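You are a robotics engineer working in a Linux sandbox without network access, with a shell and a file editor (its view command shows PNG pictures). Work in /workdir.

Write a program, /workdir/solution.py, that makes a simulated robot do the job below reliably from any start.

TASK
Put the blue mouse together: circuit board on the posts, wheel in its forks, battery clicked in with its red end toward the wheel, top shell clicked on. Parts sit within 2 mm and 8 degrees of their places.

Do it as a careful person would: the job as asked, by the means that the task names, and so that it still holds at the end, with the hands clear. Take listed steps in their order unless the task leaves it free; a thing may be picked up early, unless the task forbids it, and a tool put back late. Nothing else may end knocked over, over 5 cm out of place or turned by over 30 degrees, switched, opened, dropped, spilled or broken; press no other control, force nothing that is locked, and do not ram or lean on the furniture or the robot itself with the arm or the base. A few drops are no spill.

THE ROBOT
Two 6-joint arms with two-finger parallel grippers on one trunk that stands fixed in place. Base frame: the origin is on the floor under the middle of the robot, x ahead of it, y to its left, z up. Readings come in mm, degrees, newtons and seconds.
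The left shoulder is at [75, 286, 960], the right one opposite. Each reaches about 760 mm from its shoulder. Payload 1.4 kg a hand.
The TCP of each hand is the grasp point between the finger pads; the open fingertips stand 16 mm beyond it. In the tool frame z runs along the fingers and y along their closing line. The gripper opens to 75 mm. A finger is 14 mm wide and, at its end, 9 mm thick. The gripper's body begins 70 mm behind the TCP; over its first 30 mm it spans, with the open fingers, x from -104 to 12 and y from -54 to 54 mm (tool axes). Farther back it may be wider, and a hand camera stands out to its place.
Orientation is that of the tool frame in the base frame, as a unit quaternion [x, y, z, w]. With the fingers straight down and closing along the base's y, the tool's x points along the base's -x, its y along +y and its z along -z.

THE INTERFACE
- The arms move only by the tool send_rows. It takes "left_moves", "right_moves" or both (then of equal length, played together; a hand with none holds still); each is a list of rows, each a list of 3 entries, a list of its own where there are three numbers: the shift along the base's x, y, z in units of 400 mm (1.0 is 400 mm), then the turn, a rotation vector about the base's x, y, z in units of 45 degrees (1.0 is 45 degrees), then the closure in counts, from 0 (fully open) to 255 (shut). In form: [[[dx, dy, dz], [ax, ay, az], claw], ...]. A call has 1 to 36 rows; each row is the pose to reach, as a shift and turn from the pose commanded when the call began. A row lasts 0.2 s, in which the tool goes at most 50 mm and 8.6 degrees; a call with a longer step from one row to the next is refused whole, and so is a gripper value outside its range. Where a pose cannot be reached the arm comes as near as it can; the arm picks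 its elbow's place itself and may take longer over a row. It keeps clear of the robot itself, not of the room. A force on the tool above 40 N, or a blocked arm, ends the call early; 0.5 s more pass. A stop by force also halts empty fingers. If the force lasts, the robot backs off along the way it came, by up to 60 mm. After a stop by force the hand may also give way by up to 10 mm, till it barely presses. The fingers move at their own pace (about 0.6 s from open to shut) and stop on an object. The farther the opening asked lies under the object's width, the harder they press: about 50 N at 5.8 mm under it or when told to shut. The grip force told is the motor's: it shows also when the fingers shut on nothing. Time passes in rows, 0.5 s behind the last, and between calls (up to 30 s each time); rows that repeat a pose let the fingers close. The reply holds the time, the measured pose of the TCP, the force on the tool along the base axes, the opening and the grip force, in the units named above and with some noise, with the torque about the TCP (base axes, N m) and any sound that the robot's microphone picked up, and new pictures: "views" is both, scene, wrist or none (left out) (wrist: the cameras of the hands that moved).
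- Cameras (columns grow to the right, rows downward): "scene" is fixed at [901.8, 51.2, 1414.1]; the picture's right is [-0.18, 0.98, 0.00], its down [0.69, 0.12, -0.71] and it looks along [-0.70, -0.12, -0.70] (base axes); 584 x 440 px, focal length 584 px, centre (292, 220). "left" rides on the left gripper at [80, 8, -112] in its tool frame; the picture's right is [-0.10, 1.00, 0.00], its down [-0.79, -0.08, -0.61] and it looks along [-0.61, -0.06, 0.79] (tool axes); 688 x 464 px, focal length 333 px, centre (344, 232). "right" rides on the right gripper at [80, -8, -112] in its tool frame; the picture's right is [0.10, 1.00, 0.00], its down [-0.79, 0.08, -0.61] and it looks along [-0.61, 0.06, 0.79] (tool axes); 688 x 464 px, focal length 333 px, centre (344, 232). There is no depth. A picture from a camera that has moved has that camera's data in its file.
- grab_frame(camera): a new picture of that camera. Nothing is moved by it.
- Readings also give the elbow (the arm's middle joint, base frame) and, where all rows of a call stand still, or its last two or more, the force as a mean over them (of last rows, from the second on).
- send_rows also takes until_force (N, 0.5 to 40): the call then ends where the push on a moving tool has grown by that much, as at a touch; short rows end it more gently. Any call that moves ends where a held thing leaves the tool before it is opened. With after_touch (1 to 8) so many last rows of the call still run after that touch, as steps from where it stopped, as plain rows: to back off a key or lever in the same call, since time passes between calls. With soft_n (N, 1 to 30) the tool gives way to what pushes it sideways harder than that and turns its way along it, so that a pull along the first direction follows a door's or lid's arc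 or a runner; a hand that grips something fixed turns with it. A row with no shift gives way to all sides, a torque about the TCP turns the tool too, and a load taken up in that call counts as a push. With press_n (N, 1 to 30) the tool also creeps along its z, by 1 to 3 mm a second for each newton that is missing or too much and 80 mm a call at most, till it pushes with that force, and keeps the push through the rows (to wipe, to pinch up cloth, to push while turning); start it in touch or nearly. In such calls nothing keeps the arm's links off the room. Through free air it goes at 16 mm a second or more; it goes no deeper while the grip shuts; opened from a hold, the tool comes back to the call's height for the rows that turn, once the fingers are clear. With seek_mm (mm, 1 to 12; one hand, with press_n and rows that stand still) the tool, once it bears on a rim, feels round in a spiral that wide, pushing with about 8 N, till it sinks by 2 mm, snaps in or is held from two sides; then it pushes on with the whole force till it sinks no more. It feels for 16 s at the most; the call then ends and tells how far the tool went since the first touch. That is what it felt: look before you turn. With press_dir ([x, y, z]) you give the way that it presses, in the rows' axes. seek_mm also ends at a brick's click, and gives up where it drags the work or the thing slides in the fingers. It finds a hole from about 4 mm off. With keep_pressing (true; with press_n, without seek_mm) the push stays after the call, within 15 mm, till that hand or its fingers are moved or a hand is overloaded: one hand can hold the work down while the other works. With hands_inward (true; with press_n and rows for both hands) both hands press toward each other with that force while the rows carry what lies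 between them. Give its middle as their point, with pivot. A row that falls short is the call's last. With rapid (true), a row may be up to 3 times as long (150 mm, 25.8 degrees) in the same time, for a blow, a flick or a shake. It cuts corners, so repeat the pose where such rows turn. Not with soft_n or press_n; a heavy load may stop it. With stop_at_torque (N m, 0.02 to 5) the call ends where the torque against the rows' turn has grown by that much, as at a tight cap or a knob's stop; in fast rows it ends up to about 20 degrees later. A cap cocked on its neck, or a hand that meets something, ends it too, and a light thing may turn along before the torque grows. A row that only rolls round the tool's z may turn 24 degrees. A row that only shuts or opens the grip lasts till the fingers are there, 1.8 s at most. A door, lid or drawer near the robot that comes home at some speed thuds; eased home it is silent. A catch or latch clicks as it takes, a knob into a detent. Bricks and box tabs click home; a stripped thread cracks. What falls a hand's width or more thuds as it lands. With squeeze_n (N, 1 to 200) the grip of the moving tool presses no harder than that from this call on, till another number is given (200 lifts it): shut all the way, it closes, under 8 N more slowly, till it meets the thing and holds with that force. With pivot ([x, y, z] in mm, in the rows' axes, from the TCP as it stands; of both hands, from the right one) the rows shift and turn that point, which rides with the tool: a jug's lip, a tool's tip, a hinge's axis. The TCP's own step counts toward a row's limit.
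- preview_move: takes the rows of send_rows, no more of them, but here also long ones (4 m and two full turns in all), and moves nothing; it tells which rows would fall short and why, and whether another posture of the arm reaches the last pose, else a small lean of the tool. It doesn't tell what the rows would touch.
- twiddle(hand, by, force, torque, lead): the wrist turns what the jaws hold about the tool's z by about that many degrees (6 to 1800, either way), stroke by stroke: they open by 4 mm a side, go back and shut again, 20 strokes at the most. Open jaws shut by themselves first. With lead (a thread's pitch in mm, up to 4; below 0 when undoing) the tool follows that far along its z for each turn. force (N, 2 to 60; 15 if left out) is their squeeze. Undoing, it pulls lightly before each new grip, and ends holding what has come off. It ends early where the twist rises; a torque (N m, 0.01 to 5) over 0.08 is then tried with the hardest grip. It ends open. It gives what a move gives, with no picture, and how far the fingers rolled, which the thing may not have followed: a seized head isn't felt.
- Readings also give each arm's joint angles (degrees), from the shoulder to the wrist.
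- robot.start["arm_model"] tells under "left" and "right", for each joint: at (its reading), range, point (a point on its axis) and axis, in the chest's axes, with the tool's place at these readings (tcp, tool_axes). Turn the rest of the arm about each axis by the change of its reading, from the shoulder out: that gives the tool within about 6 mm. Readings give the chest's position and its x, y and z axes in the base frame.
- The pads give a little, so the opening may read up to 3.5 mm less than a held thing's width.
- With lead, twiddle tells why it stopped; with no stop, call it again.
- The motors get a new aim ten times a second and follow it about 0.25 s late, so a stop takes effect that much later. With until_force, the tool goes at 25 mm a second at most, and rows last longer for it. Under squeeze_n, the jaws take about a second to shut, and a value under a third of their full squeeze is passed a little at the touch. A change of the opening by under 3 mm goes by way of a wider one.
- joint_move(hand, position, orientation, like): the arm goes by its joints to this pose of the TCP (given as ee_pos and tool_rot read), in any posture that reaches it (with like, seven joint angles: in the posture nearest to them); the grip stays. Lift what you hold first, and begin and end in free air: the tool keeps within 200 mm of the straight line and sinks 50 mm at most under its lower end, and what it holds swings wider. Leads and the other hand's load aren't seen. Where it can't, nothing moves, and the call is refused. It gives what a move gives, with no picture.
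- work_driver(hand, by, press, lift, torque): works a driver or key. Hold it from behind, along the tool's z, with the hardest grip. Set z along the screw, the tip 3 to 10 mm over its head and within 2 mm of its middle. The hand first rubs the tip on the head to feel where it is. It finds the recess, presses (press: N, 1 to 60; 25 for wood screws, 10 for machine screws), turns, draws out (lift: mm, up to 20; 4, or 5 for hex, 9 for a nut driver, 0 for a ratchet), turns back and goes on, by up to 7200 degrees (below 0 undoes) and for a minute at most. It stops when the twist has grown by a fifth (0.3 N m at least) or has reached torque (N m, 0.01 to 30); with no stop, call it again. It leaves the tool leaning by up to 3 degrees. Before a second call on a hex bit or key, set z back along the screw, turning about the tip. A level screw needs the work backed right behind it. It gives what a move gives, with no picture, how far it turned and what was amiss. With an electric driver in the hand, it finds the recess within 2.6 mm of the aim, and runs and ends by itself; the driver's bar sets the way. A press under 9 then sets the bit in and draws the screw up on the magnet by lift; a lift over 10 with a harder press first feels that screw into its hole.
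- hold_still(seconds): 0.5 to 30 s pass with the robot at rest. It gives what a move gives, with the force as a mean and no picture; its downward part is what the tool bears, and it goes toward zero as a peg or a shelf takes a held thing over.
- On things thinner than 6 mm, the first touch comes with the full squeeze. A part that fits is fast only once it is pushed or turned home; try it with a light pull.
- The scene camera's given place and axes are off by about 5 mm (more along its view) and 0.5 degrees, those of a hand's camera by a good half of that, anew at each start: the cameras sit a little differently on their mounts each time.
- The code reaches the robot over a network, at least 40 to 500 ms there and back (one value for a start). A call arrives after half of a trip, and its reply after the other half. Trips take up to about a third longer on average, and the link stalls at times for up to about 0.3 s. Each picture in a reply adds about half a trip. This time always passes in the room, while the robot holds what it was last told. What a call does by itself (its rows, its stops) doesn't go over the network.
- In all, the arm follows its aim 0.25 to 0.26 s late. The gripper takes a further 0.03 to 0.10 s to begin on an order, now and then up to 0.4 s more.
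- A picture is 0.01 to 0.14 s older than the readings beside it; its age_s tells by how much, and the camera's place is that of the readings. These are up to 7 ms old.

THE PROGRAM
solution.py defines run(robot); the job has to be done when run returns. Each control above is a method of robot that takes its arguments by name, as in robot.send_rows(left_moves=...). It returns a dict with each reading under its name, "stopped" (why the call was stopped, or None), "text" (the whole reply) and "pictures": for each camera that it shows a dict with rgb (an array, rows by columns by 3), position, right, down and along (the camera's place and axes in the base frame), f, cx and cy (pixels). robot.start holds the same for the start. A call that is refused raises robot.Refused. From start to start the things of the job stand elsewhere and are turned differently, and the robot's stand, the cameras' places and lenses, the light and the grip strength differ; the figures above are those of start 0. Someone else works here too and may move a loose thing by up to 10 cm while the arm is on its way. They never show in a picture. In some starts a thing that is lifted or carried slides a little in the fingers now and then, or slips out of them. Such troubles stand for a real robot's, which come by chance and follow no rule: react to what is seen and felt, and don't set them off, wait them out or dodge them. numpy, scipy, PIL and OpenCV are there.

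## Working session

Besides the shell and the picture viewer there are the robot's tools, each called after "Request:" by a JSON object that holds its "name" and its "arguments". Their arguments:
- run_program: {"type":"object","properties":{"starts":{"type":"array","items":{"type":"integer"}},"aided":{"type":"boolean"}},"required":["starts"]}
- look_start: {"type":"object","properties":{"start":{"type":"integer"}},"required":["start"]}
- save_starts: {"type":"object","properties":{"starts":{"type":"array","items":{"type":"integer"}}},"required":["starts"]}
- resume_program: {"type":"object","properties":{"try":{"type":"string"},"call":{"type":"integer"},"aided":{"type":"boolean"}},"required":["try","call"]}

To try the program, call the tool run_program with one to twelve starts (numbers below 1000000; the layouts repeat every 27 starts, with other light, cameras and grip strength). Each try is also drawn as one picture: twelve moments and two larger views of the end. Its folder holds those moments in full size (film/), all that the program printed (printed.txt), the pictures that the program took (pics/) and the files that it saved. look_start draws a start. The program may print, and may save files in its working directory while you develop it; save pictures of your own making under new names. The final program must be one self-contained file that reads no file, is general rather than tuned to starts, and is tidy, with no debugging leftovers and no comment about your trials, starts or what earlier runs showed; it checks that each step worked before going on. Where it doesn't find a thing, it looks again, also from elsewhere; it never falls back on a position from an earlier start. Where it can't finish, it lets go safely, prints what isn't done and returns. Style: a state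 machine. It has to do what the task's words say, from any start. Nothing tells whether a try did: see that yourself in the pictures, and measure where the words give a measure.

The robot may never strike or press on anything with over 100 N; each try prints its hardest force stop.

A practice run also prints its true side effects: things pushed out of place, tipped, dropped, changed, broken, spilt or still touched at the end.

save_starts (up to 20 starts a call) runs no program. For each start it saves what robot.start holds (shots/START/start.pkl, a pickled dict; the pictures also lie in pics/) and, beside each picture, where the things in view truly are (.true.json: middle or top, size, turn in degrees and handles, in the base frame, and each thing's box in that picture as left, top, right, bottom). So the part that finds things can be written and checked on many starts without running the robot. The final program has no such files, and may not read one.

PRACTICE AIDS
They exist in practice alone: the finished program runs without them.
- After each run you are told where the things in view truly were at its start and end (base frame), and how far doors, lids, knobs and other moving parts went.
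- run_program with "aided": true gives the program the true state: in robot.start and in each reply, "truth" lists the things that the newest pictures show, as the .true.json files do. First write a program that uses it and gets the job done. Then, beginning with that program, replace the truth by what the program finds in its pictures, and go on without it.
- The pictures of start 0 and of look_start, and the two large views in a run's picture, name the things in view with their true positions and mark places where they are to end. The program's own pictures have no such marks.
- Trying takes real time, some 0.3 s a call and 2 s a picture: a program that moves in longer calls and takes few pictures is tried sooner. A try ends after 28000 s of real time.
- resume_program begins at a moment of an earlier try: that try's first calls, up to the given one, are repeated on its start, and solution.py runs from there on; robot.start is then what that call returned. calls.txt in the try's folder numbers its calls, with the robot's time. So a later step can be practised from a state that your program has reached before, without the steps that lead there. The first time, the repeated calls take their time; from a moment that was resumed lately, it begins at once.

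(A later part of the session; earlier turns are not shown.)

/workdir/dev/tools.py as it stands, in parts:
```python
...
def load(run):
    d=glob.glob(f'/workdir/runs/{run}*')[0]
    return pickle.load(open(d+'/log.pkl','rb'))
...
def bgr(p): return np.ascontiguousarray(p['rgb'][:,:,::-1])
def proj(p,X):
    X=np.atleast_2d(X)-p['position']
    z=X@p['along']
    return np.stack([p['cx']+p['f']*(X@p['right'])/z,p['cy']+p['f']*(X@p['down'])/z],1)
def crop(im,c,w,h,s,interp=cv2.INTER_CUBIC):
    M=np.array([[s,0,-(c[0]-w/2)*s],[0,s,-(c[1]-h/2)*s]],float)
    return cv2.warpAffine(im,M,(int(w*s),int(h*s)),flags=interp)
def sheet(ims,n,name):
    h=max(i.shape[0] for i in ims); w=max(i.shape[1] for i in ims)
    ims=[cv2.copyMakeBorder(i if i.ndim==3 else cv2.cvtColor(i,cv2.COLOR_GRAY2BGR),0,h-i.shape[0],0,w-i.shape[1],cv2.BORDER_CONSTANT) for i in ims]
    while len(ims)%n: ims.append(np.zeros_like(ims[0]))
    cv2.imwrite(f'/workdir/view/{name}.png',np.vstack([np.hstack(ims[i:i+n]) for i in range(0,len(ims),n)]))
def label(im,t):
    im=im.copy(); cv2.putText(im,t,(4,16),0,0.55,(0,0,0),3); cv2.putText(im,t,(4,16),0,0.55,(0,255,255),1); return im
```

View /workdir/start0/pics/000_scene.png

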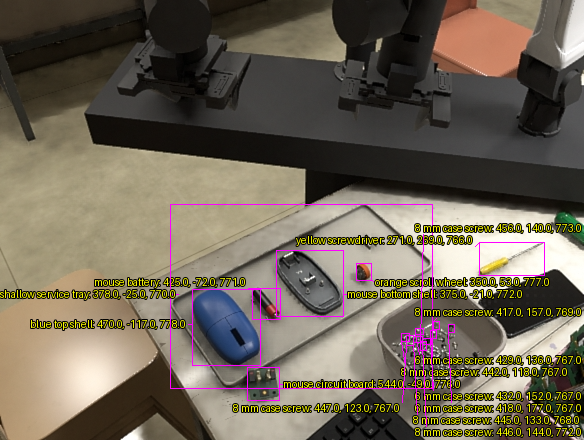

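View /workdir/view/base.png

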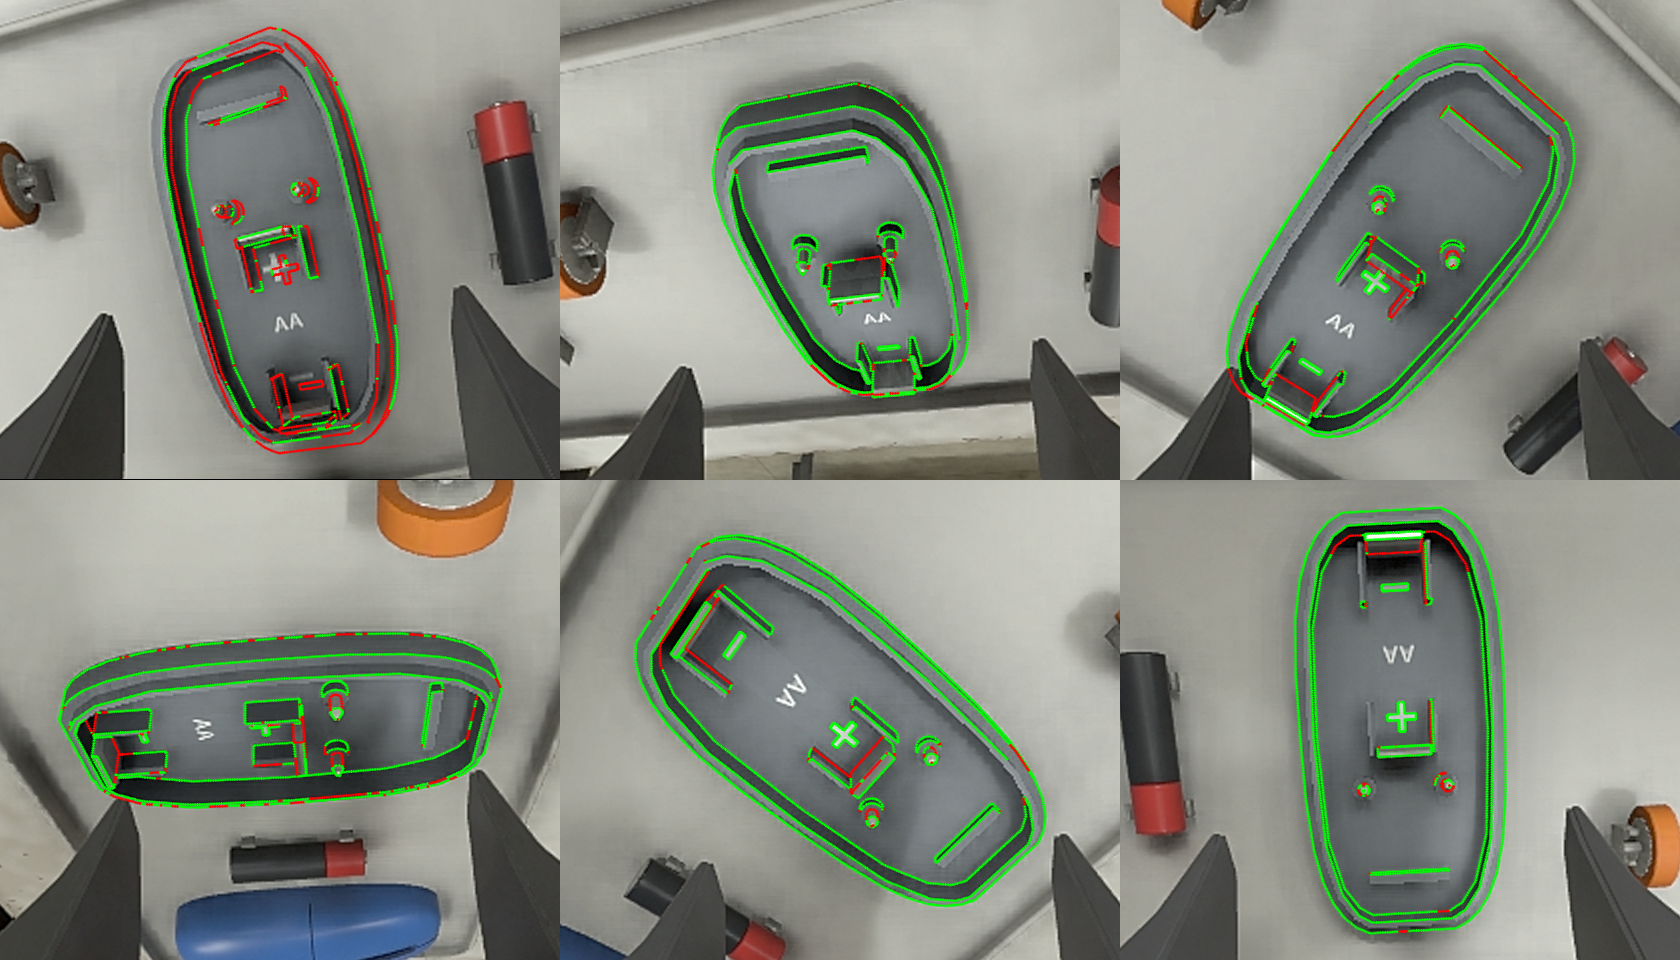

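View /workdir/view/board.png

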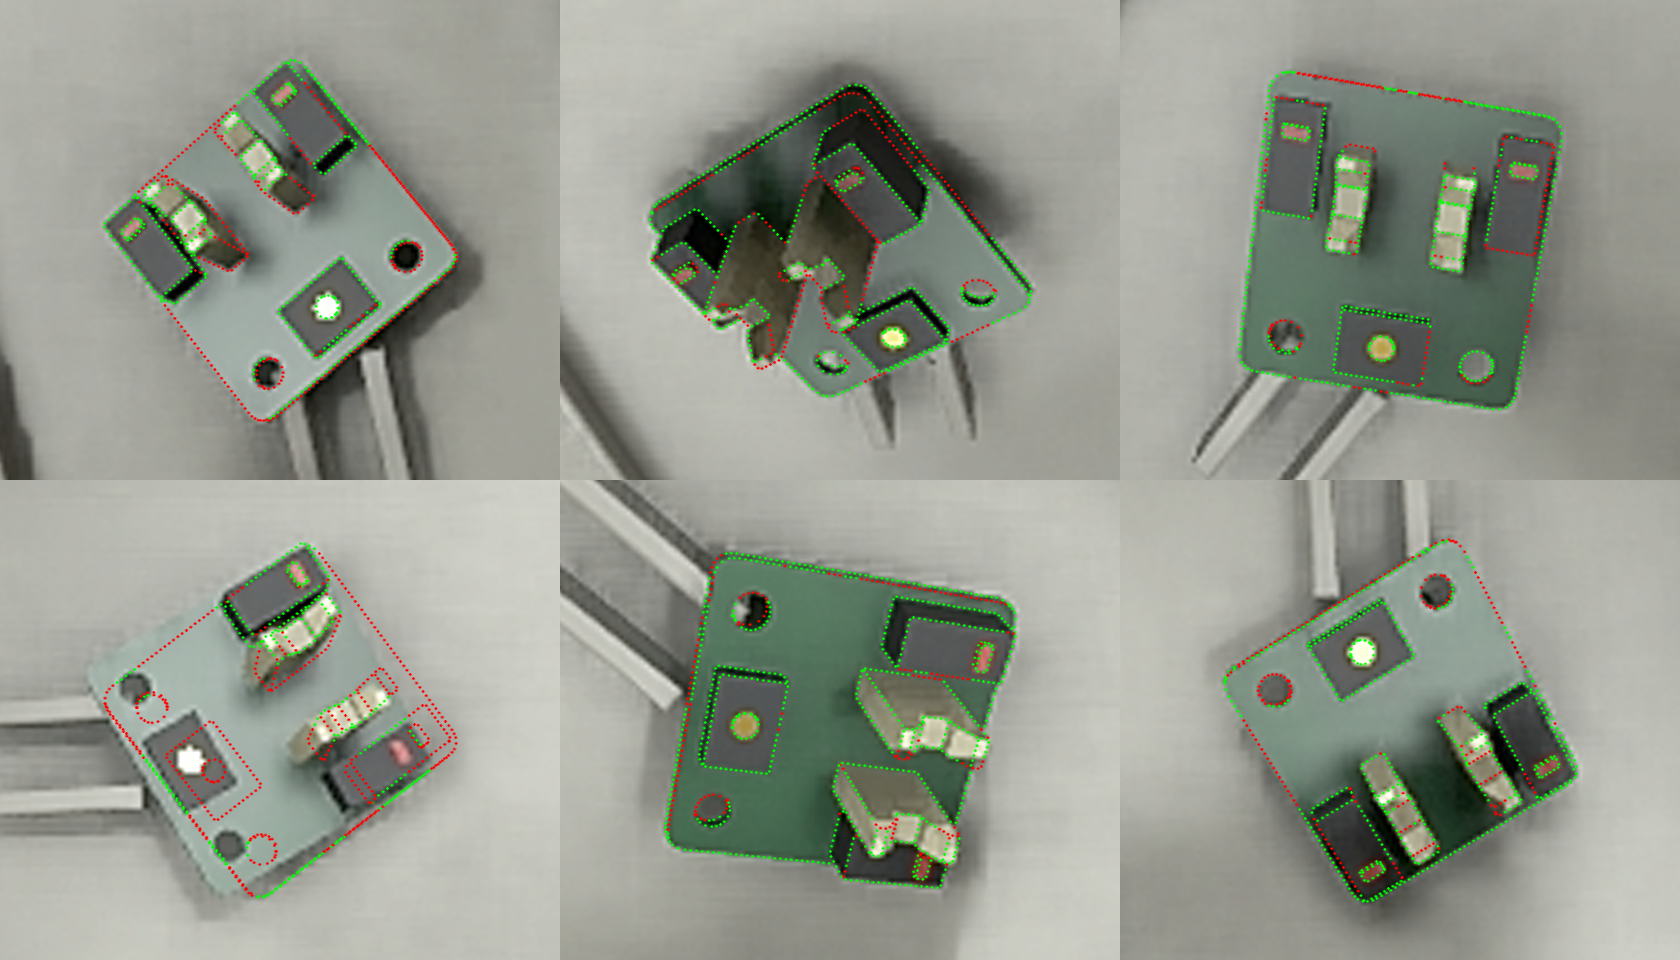

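```bash
cd /workdir; cat shots/0/pics/000_scene.true.json | head -c 5000; echo; cat runs/004_start0/printed.txt | head -60; ls runs/007_start5/pics | head -50
```

```text
{"time_s": 0.0, "things": [{"name": "mouse circuit board", "centre": [544.0, -49.0, 776.0], "size": [35.0, 36.0, 18.0], "yaw": 112.0, "tilt": 17, "foot_top_z": [760.0, 791.0], "box": [247, 367, 279, 400]}, {"name": "orange scroll wheel", "centre": [350.0, 53.0, 777.0], "size": [17.0, 24.0, 24.0], "yaw": -45.0, "tilt": 15, "foot_top_z": [763.0, 792.0], "box": [356, 263, 371, 280]}, {"name": "mouse battery", "centre": [425.0, -72.0, 771.0], "size": [14.0, 50.0, 14.0], "yaw": -45.0, "tilt": 11, "foot_top_z": [763.0, 780.0], "box": [252, 288, 280, 319]}, {"name": "blue top shell", "centre": [470.0, -117.0, 778.0], "size": [58.0, 116.0, 28.0], "yaw": -45.0, "tilt": 0, "foot_top_z": [764.0, 792.0], "box": [192, 289, 260, 365]}, {"name": "mouse bottom shell", "centre": [375.0, -21.0, 772.0], "size": [58.0, 116.0, 16.0], "yaw": -45.0, "tilt": 0, "foot_top_z": [764.0, 780.0], "box": [276, 250, 343, 316]}, {"name": "shallow service tray", "centre": [378.0, -25.0, 770.0], "size": [350.0, 160.0, 20.0], "yaw": -45.0, "tilt": 0, "foot_top_z": [760.0, 780.0], "box": [170, 204, 432, 388]}, {"name": "yellow screwdriver", "centre": [271.0, 269.0, 766.0], "size": [123.0, 13.0, 11.0], "yaw": 129.0, "tilt": 0, "foot_top_z": [760.0, 771.0], "box": [479, 242, 544, 275]}, {"name": "8 mm case screw", "centre": [417.0, 157.0, 769.0], "size": [8.0, 7.0, 11.0], "yaw": -135.0, "tilt": 0, "foot_top_z": [764.0, 775.0], "box": [433, 321, 439, 329]}, {"name": "6 mm case screw", "centre": [429.0, 136.0, 767.0], "size": [8.0, 7.0, 9.0], "yaw": -145.0, "tilt": 105, "foot_top_z": [762.0, 771.0], "box": [415, 328, 423, 334]}, {"name": "8 mm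 case screw", "centre": [442.0, 118.0, 767.0], "size": [8.0, 7.0, 11.0], "yaw": 60.0, "tilt": 90, "foot_top_z": [762.0, 773.0], "box": [401, 333, 409, 341]}, {"name": "6 mm case screw", "centre": [432.0, 152.0, 767.0], "size": [8.0, 7.0, 9.0], "yaw": -123.0, "tilt": 90, "foot_top_z": [764.0, 771.0], "box": [430, 330, 436, 338]}, {"name": "6 mm case screw", "centre": [418.0, 177.0, 767.0], "size": [8.0, 7.0, 9.0], "yaw": 114.0, "tilt": 107, "foot_top_z": [761.0, 773.0], "box": [448, 324, 454, 332]}, {"name": "8 mm case screw", "centre": [447.0, 123.0, 767.0], "size": [8.0, 7.0, 11.0], "yaw": -108.0, "tilt": 101, "foot_top_z": [762.0, 771.0], "box": [406, 335, 413, 345]}, {"name": "8 mm case screw", "centre": [445.0, 133.0, 768.0], "size": [8.0, 7.0, 11.0], "yaw": 166.0, "tilt": 86, "foot_top_z": [762.0, 774.0], "box": [413, 336, 422, 342]}, {"name": "8 mm case screw", "centre": [446.0, 144.0, 772.0], "size": [8.0, 7.0, 11.0], "yaw": 153.0, "tilt": 127, "foot_top_z": [765.0, 778.0], "box": [422, 338, 431, 344]}, {"name": "8 mm case screw", "centre": [456.0, 140.0, 773.0], "size": [8.0, 7.0, 11.0], "yaw": -108.0, "tilt": 143, "foot_top_z": [766.0, 780.0], "box": [420, 341, 426, 350]}]}
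['Refused', 'start']
[{'name': 'mouse circuit board', 'centre': [544.0, -49.0, 776.0], 'size': [35.0, 36.0, 18.0], 'yaw': 112.0, 'tilt': 17, 'foot_top_z': [760.0, 791.0]}, {'name': 'orange scroll wheel', 'centre': [350.0, 53.0, 777.0], 'size': [17.0, 24.0, 24.0], 'yaw': -45.0, 'tilt': 15, 'foot_top_z': [763.0, 792.0]}, {'name': 'mouse battery', 'centre': [425.0, -72.0, 771.0], 'size': [14.0, 50.0, 14.0], 'yaw': -45.0, 'tilt': 11, 'foot_top_z': [763.0, 780.0]}, {'name': 'blue top shell', 'centre': [470.0, -117.0, 778.0], 'size': [58.0, 116.0, 28.0], 'yaw': -45.0, 'tilt': 0, 'foot_top_z': [764.0, 792.0]}, {'name': 'mouse bottom shell', 'centre': [375.0, -21.0, 772.0], 'size': [58.0, 116.0, 16.0], 'yaw': -45.0, 'tilt': 0, 'foot_top_z': [764.0, 780.0]}, {'name': 'shallow service tray', 'centre': [378.0, -25.0, 770.0], 'size': [350.0, 160.0, 20.0], 'yaw': -45.0, 'tilt': 0, 'foot_top_z': [760.0, 780.0]}, {'name': 'yellow screwdriver', 'centre': [271.0, 269.0, 766.0], 'size': [123.0, 13.0, 11.0], 'yaw': 129.0, 'tilt': 0, 'foot_top_z': [760.0, 771.0]}, {'name': '8 mm case screw', 'centre': [417.0, 157.0, 769.0], 'size': [8.0, 7.0, 11.0], 'yaw': -135.0, 'tilt': 0, 'foot_top_z': [764.0, 775.0]}, {'name': '6 mm case screw', 'centre': [429.0, 136.0, 767.0], 'size': [8.0, 7.0, 9.0], 'yaw': -145.0, 'tilt': 105, 'foot_top_z': [762.0, 771.0]}, {'name': '8 mm case screw', 'centre': [442.0, 118.0, 767.0], 'size': [8.0, 7.0, 11.0], 'yaw': 60.0, 'tilt': 90, 'foot_top_z': [762.0, 773.0]}, {'name': '6 mm case screw', 'centre': [432.0, 152.0, 767.0], 'size': [8.0, 7.0, 9.0], 'yaw': -123.0, 'tilt': 90, 'foot_top_z': [764.0, 771.0]}, {'name': '6 mm case screw', 'centre': [418.0, 177.0, 767.0], 'size': [8.0, 7.0, 9.0], 'yaw': 114.0, 'tilt': 107, 'foot_top_z': [761.0, 773.0]}, {'name': '8 mm case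 screw', 'centre': [447.0, 123.0, 767.0], 'size': [8.0, 7.0, 11.0], 'yaw': -108.0, 'tilt': 101, 'foot_top_z': [762.0, 771.0]}, {'name': '8 mm case screw', 'centre': [445.0, 133.0, 768.0], 'size': [8.0, 7.0, 11.0], 'yaw': 166.0, 'tilt': 86, 'foot_top_z': [762.0, 774.0]}, {'name': '8 mm case screw', 'centre': [446.0, 144.0, 772.0], 'size': [8.0, 7.0, 11.0], 'yaw': 153.0, 'tilt': 127, 'foot_top_z': [765.0, 778.0]}, {'name': '8 mm case screw', 'centre': [456.0, 140.0, 773.0], 'size': [8.0, 7.0, 11.0], 'yaw': -108.0, 'tilt': 143, 'foot_top_z': [766.0, 780.0]}]
goto left [260 300 980] err [ 0.2  0.1 -0.4] [ 0.1 -0.1 -0.1] F [1.2, -1.1, 2.2] None q [0.0, -6.2, 0.0, 110.5, 75.6, 90.1, -0.1] t 3.0
goto right [375. -21. 832.] err [-1.5 -1.6  1.6] [0.1 0.2 0.1] F [-1.1, -0.8, -0.1] None q [37.8, 46.2, 0.0, 73.6, 60.4, 89.8, 37.7] t 6.2
goto right [375. -21. 832.] err [1.4 1.4 0.5] [0.2 0.  0.1] F [-1.6, -0.5, 0.3] None q [37.8, 47.0, 0.0, 72.3, 60.6, 89.8, 37.7] t 7.7
time_s: 7.7
left_ee_pos: [259.9, 300.4, 979.5]
left_tool_rot: [0.001, 1.0, 0.001, 0.0]
left_contact_force: [0.7, -0.4, 0.5]
left_ft_torque: [0.01, 0.01, 0.06]
left_opening: 75.3
left_grasp_force: 0.0
left_joint angles: [0.0, -6.2, 0.0, 110.5, 75.6, 90.1, -0.1]
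left_elbow: [53.6, 299.2, 1222.3]
right_ee_pos: [376.4, -19.6, 832.5]
right_tool_rot: [-0.001, 1.0, 0.002, 0.0]
right_contact_force: [-1.6, -0.5, 0.3]
right_ft_torque: [0.04, -0.01, 0.01]
right_opening: 74.8
right_grasp_force: 0.0
right_joint angles: [37.8, 47.0, 0.0, 72.3, 60.6, 89.8, 37.7]
right_elbow: [227.4, -169.2, 1141.9]
right joints allow a turn about the tool's z of: [80.0, -160.0]
chest position: [0.0, 0.0, 960.0]
chest axes: [[1.0, 0.0, 0.0], [0.0, 1.0, 0.0], [0.0, 0.0, 1.0]]
taken
dict_keys(['stopped', 'text', 'taken', 'truth', 'pictures'])
[{'name': 'mouse circuit board', 'centre': [544.0, -49.0, 776.0], 'size': [35.0, 36.0, 18.0], 'yaw': 112.0, 'tilt': 17, 'foot_top_z': [760.0, 791.0]}, {'name': 'orange scroll wheel', 'centre': [350.0, 53.0, 777.0], 'size': [17.0, 24.0, 24.0], 'yaw': -45.0, 'tilt': 15, 'foot_top_z': [763.0, 792.0]}, {'name': 'mouse battery', 'centre': [425.0, -72.0, 771.0], 'size': [14.0, 50.0, 14.0], 'yaw': -45.0, 'tilt': 11, 'foot_top_z': [763.0, 780.0]}, {'name': 'blue top shell', 'centre': [470.0, -117.0, 778.0], 'size': [58.0, 116.0, 28.0], 'yaw': -45.0, 'tilt': 0, 'foot_top_z': [764.0, 792.0]}, {'name': 'mouse bottom shell', 'centre': [375.0, -21.0, 772.0], 'size': [58.0, 116.0, 16.0], 'yaw': -45.0, 'tilt': 0, 'foot_top_z': [764.0, 780.0]}, {'name': 'shallow service tray', 'centre': [378.0, -25.0, 770.0], 'size': [350.0, 160.0, 20.0], 'yaw': -45.0, 'tilt': 0, 'foot_top_z': [760.0, 780.0]}, {'name': '8 mm case screw', 'centre': [442.0, 118.0, 767.0], 'size': [8.0, 7.0, 11.0], 'yaw': 60.0, 'tilt': 90, 'foot_top_z': [762.0, 773.0]}, {'name': '8 mm case screw', 'centre': [447.0, 123.0, 767.0], 'size': [8.0, 7.0, 11.0], 'yaw': -108.0, 'tilt': 101, 'foot_top_z': [762.0, 771.0]}, {'name': '6 mm case screw', 'centre': [429.0, 136.0, 767.0], 'size':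 [8.0, 7.0, 9.0], 'yaw': -145.0, 'tilt': 105, 'foot_top_z': [762.0, 771.0]}, {'name': '8 mm case screw', 'centre': [445.0, 133.0, 768.0], 'size': [8.0, 7.0, 11.0], 'yaw': 166.0, 'tilt': 86, 'foot_top_z': [762.0, 774.0]}, {'name': 'bench drawer', 'centre': [357.0, 53.0, 661.0], 'handles': [[217.0, -87.0, 680.0]], 'moves': 'slides', 'axis': [-0.71, -0.71, 0.0], 'now': 0.0, 'shut_open': [0.0, 300.0]}, {'name': '8 mm case screw', 'centre': [456.0, 140.0, 773.0], 'size': [8.0, 7.0, 11.0], 'yaw': -108.0, 'tilt': 143, 'foot_top_z': [766.0, 780.0]}, {'name': '5 mm case screw', 'centre': [480.0, 125.0, 767.0], 'size': [8.0, 7.0, 8.0], 'yaw': 57.0, 'tilt': 90, 'foot_top_z': [762.0, 773.0]}, {'name': '8 mm case screw', 'centre': [446.0, 144.0, 772.0], 'size': [8.0, 7.0, 11.0], 'yaw': 153.0, 'tilt': 127, 'foot_top_z': [765.0, 778.0]}, {'name': '5 mm case screw', 'centre': [462.0, 137.0, 767.0], 'size': [8.0, 7.0, 8.0], 'yaw': -66.0, 'tilt': 91, 'foot_top_z': [762.0, 773.0]}, {'name': '8 mm case screw', 'centre': [458.0, 143.0, 772.0], 'size': [8.0, 7.0, 11.0], 'yaw': -133.0, 'tilt': 78, 'foot_top_z': [766.0, 778.0]}]
goto right [375. -21. 832.] err [-1.4  1.1 -4.2] [-0.8  0.7  0.3] F [0.3, 0.8, -0.7] None q [35.9, 41.4, 0.0, 83.3, 56.4, 90.2, 80.6] t 11.0
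goto right [375. -21. 832.] err [ 0.2 -0.5 -0.3] [-0.  -0.1 -0.2] F [0.6, 1.3, 0.5] None q [35.6, 40.1, 0.0, 84.6, 55.4, 90.1, 80.7] t 12.4
goto right [375. -21. 832.] err [ 0.7 -1.2  0.3] [ 0.  -0.2 -0. ] F [-1.6, -1.2, -0.3] None q [35.6, 36.0, 0.0, 91.4, 52.5, 90.0, 105.7] t 15.0
goto right [375. -21. 832.] err [ 0.2 -0.3  0.3] [ 0.1 -0.2 -0. ] F [1.0, 0.2, -0.4] None q [35.7, 35.9, 0.0, 91.4, 52.5, 90.1, 105.7] t 16.4
goto right [375. -21. 832.] err [2.3 0.7 3.5] [ 0.5 -0.3 -0.6] F [-1.0, -1.1, -0.2] None q [37.6, 46.3, 0.0, 72.7, 60.4, 89.8, 38.2] t 20.7
goto right [375. -21. 832.] err [0.5 1.6 1.9] [ 0.2 -0.1  0.2] F [0.4, -0.4, 1.1] None q [38.0, 46.6, 0.0, 72.6, 60.6, 89.9, 37.8] t 22.2
goto right [375. -21. 832.] err [-1.6 -1.5 -2.8] [-0.5 -0.1 -0.2] F [1.7, 1.9, -0.3] None q [42.0, 49.2, 0.0, 69.2, 61.9, 90.4, -2.8] t 25.6
goto right [375. -21. 832.] err [-0.9 -0.7 -0.1] [-0.4 -0.  -0.1] F [-1.1, -1.2, -0.6] None q [42.0, 49.2, 0.0, 68.4, 62.6, 90.3, -2.9] t 26.9
goto right [375. -21. 832.] err [ 0.  -2.2 -3.5] [-0.4  0.6  0. ] F [-4.1, -3.4, -0.1] None q [45.5, 46.4, 0.0, 74.3, 60.0, 89.9, -44.5] t 30.3
goto right [375. -21. 832.] err [-0.5  1.6 -1.2] [0.1 0.1 0.4] F [-0.2, 0.1, -0.4] None q [45.9, 46.2, 0.0, 74.1, 59.8, 89.9, -44.5] t 31.9
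goto right [375. -21. 832.] err [0.4 1.3 1.7] [ 0.4  0.1 -0. ] F [-0.1, -1.9, -0.1] None q [47.5, 39.0, 0.0, 86.0, 54.8, 89.8, -87.4] t 35.2
goto right [375. -21. 832.] err [-0.4 -0.3  0. ] [ 0.3  0.1 -0. ] F [0.6, 0.1, -0.5] None q [47.4, 38.7, 0.0, 86.8, 54.4, 89.7, -87.5] t 36.6
goto right [350.  53. 832.] err [0.3 0.9 3.6] [ 0.3 -0.4  0.2] F [-3.3, -5.4, -0.1] None q [56.1, 48.2, 0.0, 69.3, 62.0, 90.1, -79.1] t 39.4
goto right [350.  53. 832.] err [ 1.4 -0.6  0.8] [-0.1  0.  -0. ] F [-0.1, 0.4, -0.1] None q [55.8, 48.9, 0.0, 68.7, 62.5, 90.0, -79.1] t 40.8
goto right [350.  53. 832.] err [-2.3  0.5 -2.1] [-0.   0.4  0.2] F [-5.6, -5.9, -0.8] None q [50.2, 60.3, 0.0, 48.2, 71.8, 89.7, 5.0] t 45.2
goto right [350.  53. 832.] err [-0.2  0.5 -2. ] [0.1 0.  0. ] F [1.1, 0.4, 0.4] None q [50.1, 60.2, 0.0, 48.2, 71.5, 89.9, 5.2] t 46.6
goto right [350.  53. 832.] err [ 0.4 -0.9 -0.5] [-0.3  0.2 -0. ] F [1.3, 1.7, 0.2] None q [45.0, 47.0, 0.0, 72.5, 60.9, 90.0, 89.9] t 51.1
goto right [350.  53. 832.] err [-0.2 -0.9 -1. ] [-0.3  0.2 -0. ] F [0.4, 0.0, 0.3] None q [45.0, 47.0, 0.0, 72.6, 60.9, 90.0, 90.1] t 52.5
goto right [544. -49. 831.] err [-32.6  34.6   5.6] [ 2.5 -4.8 -0.3] F [0.5, 0.2, -1.4] None q [27.8, 75.2, 0.0, 17.3, 82.2, 90.0, 73.1] t 55.8
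goto right [544. -49. 831.] err [-22.8  36.6  10.8] [ 3.7 -7.1 -0.3] F [-4.2, -2.4, 0.4] None q [27.5, 73.8, 0.0, 19.0, 79.1, 90.1, 72.8] t 56.9
goto right [544. -49. 831.] err [-27.2  34.   -1.3] [  6.8  -2.2 -88.1] F [0.0, -1.0, -1.4] None q [27.5, 76.8, 0.0, 15.6, 81.2, 90.0, 70.7] t 58.8
goto right [544. -49. 831.] err [-31.9  30.6  -7.4] [  5.3  -1.9 -86.2] F [-0.1, 0.4, -2.7] None q [27.5, 78.1, 0.0, 14.2, 82.6, 90.1, 68.8] t 59.9
goto right [544. -49. 831.] err [-30.6  29.8   6.5] [   9.4    3.8 -172.6] F [0.3, 0.9, -0.7] None q [27.5, 74.0, 0.0, 19.3, 80.0, 90.2, 65.4] t 61.8
goto right [544. -49. 831.] err [-35.8  26.1 -13. ] [   6.5    2.3 -169.5] F [-4.2, -1.9, -1.4] None q [27.6, 77.6, 0.0, 16.3, 81.4, 90.2, 62.1] t 63.0
goto right [425. -72. 826.] err [-14.7 -10.2  11.7] [ 0.8 -2.9  0.1] F [0.9, 0.6, 0.2] None q [38.5, 33.0, 0.0, 95.4, 48.9, 91.3, -96.7] t 69.8
goto right [425. -72. 826.] err [-1.   1.6  3.1] [ 0.2 -0.6  0.3] F [-4.9, -3.4, -0.3] None q [38.1, 39.1, 0.0, 87.0, 53.3, 90.2, -97.2] t 71.2
goto right [425. -72. 826.] err [1.1 1.3 1. ] [ 0.2 -0.3  0.3] F [3.6, 3.2, 0.6] None q [33.2, 51.8, 0.0, 64.8, 63.1, 89.9, -12.1] t 75.7
goto right [425. -72. 826.] err [ 0.   0.2 -0.6] [ 0.1 -0.1  0. ] F [0.8, -0.1, 0.2] None q [33.2, 51.9, 0.0, 65.0, 63.1, 89.9, -12.0] t 77.0
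goto right [425. -72. 826.] err [-2.  -0.9 -3.5] [-0.1  0.4 -0. ] F [2.7, 1.6, -0.6] None q [26.4, 44.4, 0.0, 79.2, 56.7, 89.8, 71.4] t 81.5
goto right [425. -72. 826.] err [ 0.9 -0.5 -0.2] [ 0.4  0.1 -0.2] F [1.4, 1.2, -0.7] None q [26.2, 44.2, 0.0, 78.7, 56.9, 89.7, 71.4] t 82.9
goto right [ 470. -117.  833.] err [0.2 1.7 3.4] [ 0.2 -0.7 -0.3] F [-2.8, -0.7, 0.3] None q [19.2, 48.7, 0.0, 68.1, 62.4, 90.1, 64.5] t 85.4
goto right [ 470. -117.  833.] err [ 0.8 -0.5  1. ] [ 0.1 -0.   0.2] F [-0.5, 0.2, -0.3] None q [18.9, 49.6, 0.0, 67.2, 63.1, 90.0, 63.8] t 86.8
000_left.json
000_left.png
000_right.json
000_right.png
000_scene.json
000_scene.png
008_right.json
008_right.png
014_right.json
014_right.png
018_right.json
018_right.png
023_right.json
023_right.png
030_left.json
030_left.png
035_left.json
035_left.png
040_left.json
040_left.png
045_left.json
045_left.png
050_left.json
050_left.png
055_left.json
055_left.png
060_left.json
060_left.png
```

```bash
cd /workdir; cat dev/ex3.py dev/ex4.py dev/fric.py; cd dev; python fric.py 2>&1 | tail -90; python - <<'E'
import pickle
s=pickle.load(open('/workdir/shots/0/start.pkl','rb'))
print(s['arm_model']); print(s['text'])
E
```

```text
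def run(robot):
    e = Ex(robot)
    try:
        e.travel('right', [260, -300, 980], DOWN)
        h = 'left'
        for yaw in [-110, -70, -25, 20, 60]:
            for pitch, up in ([(20, 15), (-25, 12)] if yaw in (-110, -25, 60) else [(-10, 15)]):
                e.view(h, [253, 133, 769], yaw, pitch, 110, 'board', up)
        e.travel(h, [300, 100, 860], rz(-45) @ DOWN)
        for c in (0, 60, 120, 180, 220, 255):
            e.rel(h, [0, 0, 0], claw=c, hold=4); e.pic(h, f'fingerL_{c}'); print(c, e.last['left_opening'], e.last['left_grasp_force'])
        e.claw[h] = 170
        for roll in (0, 45, 90, -90):
            R = rz(-42) @ DOWN @ ry(-50) @ rz(roll)
            print(e.travel(h, [400, 0, 860], R, hold=4) is not None, e.pose(h), e.last['left_joint angles'])
            e.view('right', [395, 5, 865], 48, 0, 165, f'other{roll}', 22)
        e.travel(h, [260, 300, 980], DOWN)
        h = 'right'
        e.travel(h, [300, 60, 860], rz(45) @ DOWN)
        for c in (0, 60, 120, 180, 220, 255):
            e.rel(h, [0, 0, 0], claw=c, hold=4); e.pic(h, f'fingerR_{c}'); print(c, e.last['right_opening'], e.last['right_grasp_force'])
    finally:
        e.save()
def run(robot):
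    e = Ex(robot)
    try:
        e.travel('right', [260, -300, 980], DOWN)
        h = 'left'
        e.claw[h] = 170
        for roll in (0, 45, 90, -90):
            R = rz(-52) @ DOWN @ ry(-55) @ rz(roll)
            print(e.travel(h, [310, -5, 850], R, hold=4) is not None, e.pose(h), e.last['left_joint angles'])
            e.view('right', [300, 10, 858], 38, 0, 165, f'other{roll}', 22)
        e.travel('right', [260, -300, 980], DOWN)
        for yaw in [-110, -70, -25, 20, 60]:
            for pitch, up in ([(20, 15), (-25, 12)] if yaw in (-110, -25, 60) else [(-10, 15)]):
                e.view(h, [378, -103, 769] if 0 else [235, 188, 769], yaw, pitch, 110, 'board', up)
    finally:
        e.save()
from tools import *
from shapes import *
from kin import Kin,J6
np.set_printoptions(precision=2,suppress=True,linewidth=170)
L=load('005'); st=L[0]['rep']; h='left'; K=Kin(st,h)
def T(r): return pose(r[h+'_ee_pos'],Rotation.from_quat(r[h+'_tool_rot']).as_matrix())
C=T(st); qm=np.radians(np.array(st[h+'_joint angles'])[J6]); qc=qm.copy()
n=0
for l in L[1:]:
    r=l['rep']
    if l.get('hand')!=h and l['tag']!='dither': continue
    if 'rows' in l: dp,dr=np.array(l['rows'][-1][0])*400,np.array(l['rows'][-1][1])*45
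    elif 'dp' in l: dp,dr=l['dp'],l['dr']
    else: dp=dr=np.zeros(3)
    C=pose(C[:3,3]+dp,turn(np.radians(dr))@C[:3,:3])
    M=T(r); q0=np.radians(np.array(r[h+'_joint angles'])[J6])
    q,_=K.ik(M[:3,3],M[:3,:3],q0); qcn,_=K.ik(C[:3,3],C[:3,:3],q0)
    n+=1
    if n<16 or 29<n<44 or 61<n<84: print('%7s'%l['tag'],'dcmd',np.degrees(qcn-qc),'dq',np.degrees(q-qm),'lag',np.degrees(qcn-q))
    qm,qc=q,qcn
 travel dcmd [ 25.15  28.3   -4.25 -23.08   0.22  25.61] dq [ 25.38  28.1   -4.07 -22.95   0.06  26.01] lag [-0.23  0.2  -0.18 -0.12  0.16 -0.4 ]
        dcmd [-0.04  0.2  -0.32  0.12 -0.   -0.04] dq [-0.1   0.4  -0.41  0.01  0.   -0.1 ] lag [-0.16  0.01 -0.09 -0.02  0.16 -0.33]
        dcmd [-0.04  0.2  -0.32  0.12 -0.   -0.04] dq [-0.03  0.11 -0.22  0.    0.03  0.09] lag [-0.17  0.1  -0.19  0.1   0.13 -0.46]
        dcmd [-0.04  0.2  -0.32  0.12 -0.   -0.04] dq [-0.01 -0.01  0.01 -0.   -0.   -0.01] lag [-0.2   0.31 -0.52  0.22  0.13 -0.48]
        dcmd [-0.04  0.2  -0.33  0.12 -0.   -0.04] dq [-0.    0.24 -0.69  0.34  0.03 -0.  ] lag [-0.23  0.28 -0.16  0.01  0.1  -0.51]
        dcmd [-0.04  0.2  -0.33  0.12 -0.   -0.04] dq [-0.07  0.21 -0.26  0.02 -0.11 -0.07] lag [-0.19  0.28 -0.23  0.11  0.21 -0.48]
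        dcmd [-0.04  0.21 -0.33  0.12 -0.   -0.04] dq [-0.02  0.09 -0.35  0.15  0.03 -0.02] lag [-0.21  0.39 -0.2   0.08  0.18 -0.5 ]
        dcmd [-0.04  0.21 -0.33  0.12 -0.   -0.04] dq [-0.14  0.24 -0.34  0.1  -0.   -0.14] lag [-0.1   0.35 -0.19  0.1   0.18 -0.39]
        dcmd [ 0.04 -0.21  0.33 -0.12  0.    0.04] dq [ 0.09  0.08 -0.13  0.19  0.08  0.09] lag [-0.15  0.07  0.27 -0.21  0.1  -0.44]
        dcmd [ 0.04 -0.21  0.33 -0.12  0.    0.04] dq [-0.01 -0.06  0.22 -0.04 -0.03 -0.01] lag [-0.11 -0.07  0.38 -0.29  0.13 -0.4 ]
        dcmd [ 0.04 -0.2   0.33 -0.12  0.    0.04] dq [ 0.01  0.05  0.01  0.05 -0.03 -0.1 ] lag [-0.09 -0.33  0.69 -0.46  0.16 -0.26]
        dcmd [ 0.04 -0.2   0.33 -0.12  0.    0.04] dq [-0.   -0.01  0.39 -0.02  0.02 -0.  ] lag [-0.05 -0.52  0.63 -0.56  0.13 -0.22]
        dcmd [ 0.04 -0.2   0.32 -0.12  0.    0.04] dq [ 0.04 -0.15  0.5  -0.1   0.05  0.04] lag [-0.06 -0.58  0.45 -0.58  0.08 -0.23]
        dcmd [ 0.04 -0.2   0.32 -0.12  0.    0.04] dq [-0.01 -0.21  0.51 -0.3   0.   -0.01] lag [-0.01 -0.57  0.27 -0.41  0.08 -0.18]
        dcmd [ 0.04 -0.2   0.32 -0.12  0.    0.04] dq [-0.04 -0.29  0.37 -0.1  -0.11 -0.15] lag [ 0.06 -0.48  0.22 -0.42  0.19  0.01]
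        dcmd [-0.   -0.07 -0.12  0.2  -0.   -0.  ] dq [ 0.   -0.04 -0.    0.05 -0.    0.  ] lag [ 0.11 -0.22 -0.19  0.07  0.1   0.17]
        dcmd [-0.   -0.07 -0.12  0.2  -0.    0.  ] dq [-0.05  0.02 -0.04  0.01  0.   -0.05] lag [ 0.16 -0.32 -0.28  0.25  0.1   0.22]
        dcmd [ 0.   -0.07 -0.13  0.2  -0.    0.  ] dq [-0.03 -0.16 -0.08  0.24 -0.    0.08] lag [ 0.19 -0.23 -0.32  0.21  0.1   0.13]
        dcmd [-0.   -0.07 -0.13  0.2   0.   -0.  ] dq [-0.02  0.08 -0.62  0.41 -0.08 -0.02] lag [ 0.21 -0.38  0.18 -0.    0.18  0.16]
        dcmd [-0.   -0.07 -0.13  0.2  -0.   -0.  ] dq [-0.01 -0.08  0.08  0.14  0.08 -0.01] lag [ 0.22 -0.37 -0.03  0.05  0.1   0.16]
        dcmd [ 0.   -0.07 -0.13  0.2   0.    0.  ] dq [ 0.   -0.1  -0.11  0.21 -0.    0.  ] lag [ 0.21 -0.34 -0.05  0.05  0.1   0.16]
        dcmd [ 0.   -0.07 -0.13  0.2   0.   -0.  ] dq [ 0.06  0.04 -0.28  0.35 -0.03 -0.05] lag [ 0.15 -0.45  0.1  -0.11  0.13  0.21]
        dcmd [-0.    0.07  0.13 -0.2  -0.   -0.  ] dq [-0.06  0.01  0.01 -0.02  0.    0.06] lag [ 0.21 -0.39  0.22 -0.28  0.13  0.16]
        dcmd [ 0.    0.07  0.13 -0.2   0.   -0.  ] dq [ 0.01 -0.   -0.02  0.02 -0.    0.01] lag [ 0.2  -0.32  0.37 -0.51  0.13  0.14]
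        dcmd [ 0.    0.07  0.13 -0.2   0.    0.  ] dq [ 0.07 -0.05  0.18 -0.24  0.03 -0.05] lag [ 0.13 -0.2   0.32 -0.47  0.1   0.19]
        dcmd [ 0.    0.07  0.13 -0.2  -0.    0.  ] dq [ 0.03 -0.01  0.18 -0.17 -0.    0.14] lag [ 0.11 -0.12  0.27 -0.5   0.1   0.05]
        dcmd [ 0.    0.07  0.13 -0.2   0.   -0.  ] dq [ 0.03  0.02  0.18 -0.09 -0.03 -0.09] lag [ 0.08 -0.07  0.22 -0.6   0.13  0.14]
        dcmd [-0.    0.07  0.12 -0.2   0.    0.  ] dq [ 0.02 -0.03  0.05 -0.13  0.03  0.02] lag [ 0.06  0.03  0.29 -0.67  0.1   0.12]
        dcmd [ 0.    0.07  0.12 -0.2   0.    0.  ] dq [-0.07  0.06  0.05 -0.25 -0.08  0.04] lag [ 0.14  0.05  0.36 -0.62  0.18  0.08]
        dcmd [0. 0. 0. 0. 0. 0.] dq [-0.    0.02 -0.03  0.01  0.   -0.  ] lag [ 0.2  -0.17  0.08 -0.    0.16  0.03]
 travel dcmd [ 18.12  -1.3   13.37  -1.99  22.94 -79.96] dq [ 18.02  -1.17  12.95  -1.5   22.71 -79.69] lag [ 0.3  -0.3   0.49 -0.5   0.39 -0.24]
 travel dcmd [ 0.15  2.1   1.71 -4.08  0.38 -0.19] dq [ 0.32  1.11  2.39 -4.26  0.5  -0.38] lag [ 0.13  0.69 -0.19 -0.32  0.26 -0.05]
        dcmd [ 0.   -1.86 -1.12  2.98 -0.    0.  ] dq [-0.01 -1.08 -0.79  2.73  0.04 -0.01] lag [ 0.14 -0.09 -0.51 -0.07  0.23 -0.04]
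 travel dcmd [-34.04  -9.38   2.98   0.97 -48.05 -36.42] dq [-33.76  -9.5    2.68   0.95 -47.42 -36.12] lag [-0.14  0.03 -0.21 -0.04 -0.4  -0.33]
 travel dcmd [-0.52  2.66  2.36 -4.26 -0.16 -1.09] dq [-0.52  1.93  2.32 -3.9  -0.52 -1.13] lag [-0.14  0.76 -0.17 -0.4  -0.04 -0.29]
        dcmd [-0.   -1.92 -1.88  3.81  0.   -0.  ] dq [ 0.02 -1.19 -1.41  3.26  0.06 -0.05] lag [-0.16  0.02 -0.64  0.14 -0.1  -0.24]
 travel dcmd [15.76  5.19 -8.54 -2.09 25.38 66.71] dq [15.49  5.08 -9.27 -1.84 25.16 66.29] lag [ 0.11  0.13  0.09 -0.11  0.13  0.18]
 travel dcmd [ 0.11  1.96  3.24 -4.91 -0.3   0.51] dq [ 0.29  1.94  2.66 -4.23 -0.04  0.65] lag [-0.06  0.15  0.68 -0.79 -0.13  0.05]
        dcmd [-0.   -1.86 -1.9   3.76  0.    0.  ] dq [-0.   -1.36 -1.27  3.1  -0.03 -0.  ] lag [-0.06 -0.35  0.05 -0.13 -0.1   0.05]
 travel dcmd [ -3.88 -27.06  34.52 -32.46   4.34  45.15] dq [ -3.75 -26.93  33.94 -31.66   4.05  45.01] lag [-0.19 -0.48  0.63 -0.93  0.19  0.19]
 travel dcmd [-0.27  3.25  3.27 -6.98 -0.14 -0.  ] dq [-0.04  2.91  3.12 -7.35 -0.09  0.16] lag [-0.42 -0.14  0.77 -0.56  0.14  0.03]
        dcmd [-0.   -3.09 -2.34  5.43 -0.   -0.  ] dq [ 0.03 -2.63 -1.59  4.71  0.05  0.04] lag [-0.45 -0.6   0.03  0.16  0.09 -0.01]
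 travel dcmd [ -8.54  24.16 -32.97  34.19  -3.96  37.45] dq [ -8.79  23.32 -32.83  34.09  -3.72  37.06] lag [-0.21  0.24 -0.11  0.26 -0.15  0.37]
 travel dcmd [ 0.05  2.62  2.39 -4.61 -0.6   0.14] dq [-0.05  2.39  2.52 -4.12 -0.48  0.2 ] lag [-0.11  0.46 -0.24 -0.23 -0.27  0.31]
        dcmd [-0.   -2.04 -2.04  4.08 -0.   -0.  ] dq [-0.04 -1.45 -1.59  3.55  0.02  0.11] lag [-0.06 -0.13 -0.69  0.29 -0.29  0.21]
 travel dcmd [-17.5   -0.07   7.83  -1.33 -23.81  26.  ] dq [-17.43  -0.18   7.33  -1.   -23.95  25.84] lag [-0.14 -0.02 -0.2  -0.04 -0.16  0.36]
 travel dcmd [-0.4   2.86  1.54 -3.85 -0.23 -0.58] dq [-0.44  2.49  1.47 -4.03 -0.1  -0.26] lag [-0.1   0.35 -0.13  0.15 -0.28  0.04]
        dcmd [-0.   -2.22 -1.27  3.49  0.    0.  ] dq [ 0.01 -1.7  -0.61  2.98  0.03  0.03] lag [-0.11 -0.17 -0.79  0.65 -0.32  0.01]
 travel dcmd [35.35 -3.39 -6.05 10.25 47.74 38.19] dq [35.1  -3.59 -6.72 10.87 47.15 38.13] lag [ 0.14  0.03 -0.12  0.03  0.27  0.07]
 travel dcmd [ 0.43  2.66  2.74 -4.88  0.22  0.55] dq [ 0.43  2.54  2.36 -4.68  0.2   0.58] lag [ 0.13  0.15  0.27 -0.17  0.3   0.04]
        dcmd [ 0.   -2.08 -2.09  4.16 -0.    0.  ] dq [-0.17 -1.66 -1.5   3.63  0.   -0.07] lag [ 0.3  -0.27 -0.32  0.36  0.29  0.11]
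{'left': {'at': [42.64, 13.99, 0.0, 89.47, 77.26, 89.74, 42.3], 'range': [[-148.0, 173.0], [-88.0, 118.0], [0.0, 0.0], [2.0, 175.0], [-88.0, 88.0], [2.0, 178.0], [-118.0, 118.0]], 'point': [[60.0, 300.0, -40.9], [74.7, 286.4, 0.0], [74.7, 286.4, 0.0], [121.7, 243.2, 256.2], [307.2, 72.4, 257.5], [335.6, 46.2, 183.0], [306.1, 73.2, 148.2]], 'axis': [[0.0, 0.0, -1.0], [0.6773, 0.7357, 0.0], [0.0, 0.0, 0.0], [0.6773, 0.7357, 0.0], [0.6773, 0.7357, 0.0], [0.7356, -0.6773, -0.0126], [0.0123, -0.0052, 0.9999]], 'slides': [False, False, False, False, False, False, False], 'tcp': [260.5, 74.1, 17.7], 'tool_axes': [[-0.9999, 0.0058, 0.0124], [0.0059, 1.0, 0.0051], [-0.0123, 0.0052, -0.9999]]}, 'right': {'at': [25.48, 6.4, 0.0, 92.38, 81.12, 89.67, 25.47], 'range': [[-148.0, 173.0], [-88.0, 118.0], [0.0, 0.0], [2.0, 175.0], [-88.0, 88.0], [2.0, 178.0], [-118.0, 118.0]], 'point': [[60.0, -300.0, -40.9], [78.0, -291.4, 0.0], [78.0, -291.4, 0.0], [104.6, -278.7, 262.4], [331.4, -170.6, 284.3], [367.2, -153.6, 210.3], [331.5, -170.4, 175.0]], 'axis': [[0.0, 0.0, 1.0], [-0.4302, 0.9027, 0.0], [0.0, 0.0, 0.0], [-0.4302, 0.9027, 0.0], [-0.4302, 0.9027, 0.0], [-0.9027, -0.4302, -0.0017], [-0.0009, 0.006, -1.0]], 'slides': [False, False, False, False, False, False, False], 'tcp': [287.4, -169.6, 44.0], 'tool_axes': [[-1.0, -0.0002, 0.0009], [-0.0002, 1.0, 0.006], [-0.0009, 0.006, -1.0]]}}
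time_s: 0.0
left_ee_pos: [260.6, 74.1, 977.8]
left_tool_rot: [0.003, 1.0, 0.003, -0.006]
left_contact_force: [-0.4, 0.9, -0.1]
left_ft_torque: [-0.01, -0.03, -0.02]
left_opening: 75.3
left_grasp_force: 0.0
left_joint angles: [42.6, 14.0, 0.0, 89.5, 77.3, 89.7, 42.3]
left_elbow: [123.0, 245.0, 1213.1]
right_ee_pos: [287.3, -169.6, 1003.8]
right_tool_rot: [0.0, 1.0, 0.003, -0.001]
right_contact_force: [-0.4, -0.3, -0.3]
right_ft_torque: [-0.03, -0.01, -0.01]
right_opening: 74.8
right_grasp_force: 0.1
right_joint angles: [25.5, 6.4, 0.0, 92.4, 81.1, 89.7, 25.5]
right_elbow: [103.4, -279.9, 1221.6]
chest position: [0.0, 0.0, 960.0]
chest axes: [[1.0, 0.0, 0.0], [0.0, 1.0, 0.0], [0.0, 0.0, 1.0]]
```

```bash
cd /workdir/dev; python - <<'E'
from tools import *
import json
ims=[]
for i in range(27):
    s=pickle.load(open(f'../shots/{i}/start.pkl','rb')); p=s['pictures']['scene']
    th={t['name']:t for t in json.load(open(f'../shots/{i}/pics/000_scene.true.json'))['things']}
    b=th.get('mouse circuit board'); m=th.get('mouse bottom shell') 
    if b is None: print(i,'no board',list(th)[:8]); b=dict(centre=[400,0,770],yaw=0,tilt=0)
    c=proj(p,np.array(b['centre']))[0]
    print(i,b['centre'],b['yaw'],b['tilt'],m and m['centre'],[n for n in th if 'screw' not in n and 'mouse' not in n and 'shell' not in n and 'tray' not in n])
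    ims.append(label(crop(bgr(p),c,140,110,2),str(i)))
sheet(ims,6,'w')
E
```

```text
0 [544.0, -49.0, 776.0] 112.0 17 [375.0, -21.0, 772.0] ['orange scroll wheel']
1 [459.0, 96.0, 777.0] -155.0 22 [481.0, -56.0, 772.0] ['orange scroll wheel', 'smartphone']
2 [482.0, 229.0, 775.0] 62.0 21 [445.0, 120.0, 772.0] ['orange scroll wheel']
3 [303.0, 67.0, 778.0] 133.0 32 [445.0, 49.0, 772.0] ['orange scroll wheel', 'smartphone', 'bench drawer', 'memory stick']
4 [256.0, 174.0, 775.0] 24.0 23 [445.0, 120.0, 772.0] ['orange scroll wheel', 'smartphone']
5 [235.0, 188.0, 769.0] 88.0 0 None ['orange scroll wheel']
6 [294.0, -12.0, 775.0] 117.0 22 [445.0, -21.0, 772.0] ['orange scroll wheel', 'smartphone']
7 [449.0, 336.0, 779.0] 55.0 27 None ['orange scroll wheel']
8 [362.0, -86.0, 769.0] -36.0 0 [410.0, 14.0, 772.0] ['orange scroll wheel']
9 [378.0, -103.0, 769.0] 168.0 0 [410.0, 14.0, 772.0] ['orange scroll wheel', 'smartphone', 'bench drawer']
10 [360.0, 66.0, 775.0] -50.0 20 [445.0, 120.0, 772.0] ['orange scroll wheel']
11 [256.0, 269.0, 777.0] 27.0 14 None ['orange scroll wheel']
12 [420.0, -148.0, 769.0] -89.0 0 [445.0, -21.0, 772.0] ['orange scroll wheel', 'smartphone', 'bench drawer', 'eraser', 'memory stick']
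13 [312.0, -16.0, 777.0] 38.0 27 [445.0, -21.0, 772.0] ['orange scroll wheel', 'smartphone']
14 [345.0, 80.0, 776.0] 98.0 15 [481.0, -56.0, 772.0] ['orange scroll wheel', 'smartphone', 'eraser', 'memory stick', 'bench drawer']
15 [285.0, 63.0, 777.0] -68.0 14 [375.0, 50.0, 772.0] ['orange scroll wheel']
16 [310.0, 29.0, 778.0] 27.0 12 [410.0, 14.0, 772.0] ['orange scroll wheel', 'smartphone']
17 [335.0, 260.0, 779.0] -23.0 29 [410.0, 85.0, 772.0] ['orange scroll wheel']
18 [376.0, 88.0, 780.0] -143.0 22 [481.0, 85.0, 772.0] ['orange scroll wheel']
19 [230.0, 164.0, 776.0] -138.0 24 None ['orange scroll wheel']
20 [342.0, 159.0, 778.0] -169.0 15 [410.0, 14.0, 772.0] ['orange scroll wheel']
21 [265.0, 168.0, 769.0] -65.0 0 [445.0, 49.0, 772.0] ['orange scroll wheel', 'smartphone', 'bench drawer', 'eraser']
22 [425.0, 272.0, 773.0] 26.0 0 [481.0, 156.0, 772.0] ['orange scroll wheel', 'smartphone']
23 [317.0, 84.0, 769.0] -166.0 0 [481.0, -57.0, 772.0] ['orange scroll wheel', 'smartphone']
24 [253.0, 133.0, 769.0] -29.0 0 None ['orange scroll wheel']
25 [275.0, 64.0, 778.0] -69.0 12 [410.0, 14.0, 772.0] ['orange scroll wheel']
26 [366.0, 82.0, 777.0] 140.0 30 [481.0, -57.0, 772.0] ['orange scroll wheel', 'smartphone', 'bench drawer', 'eraser', 'memory stick']
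```

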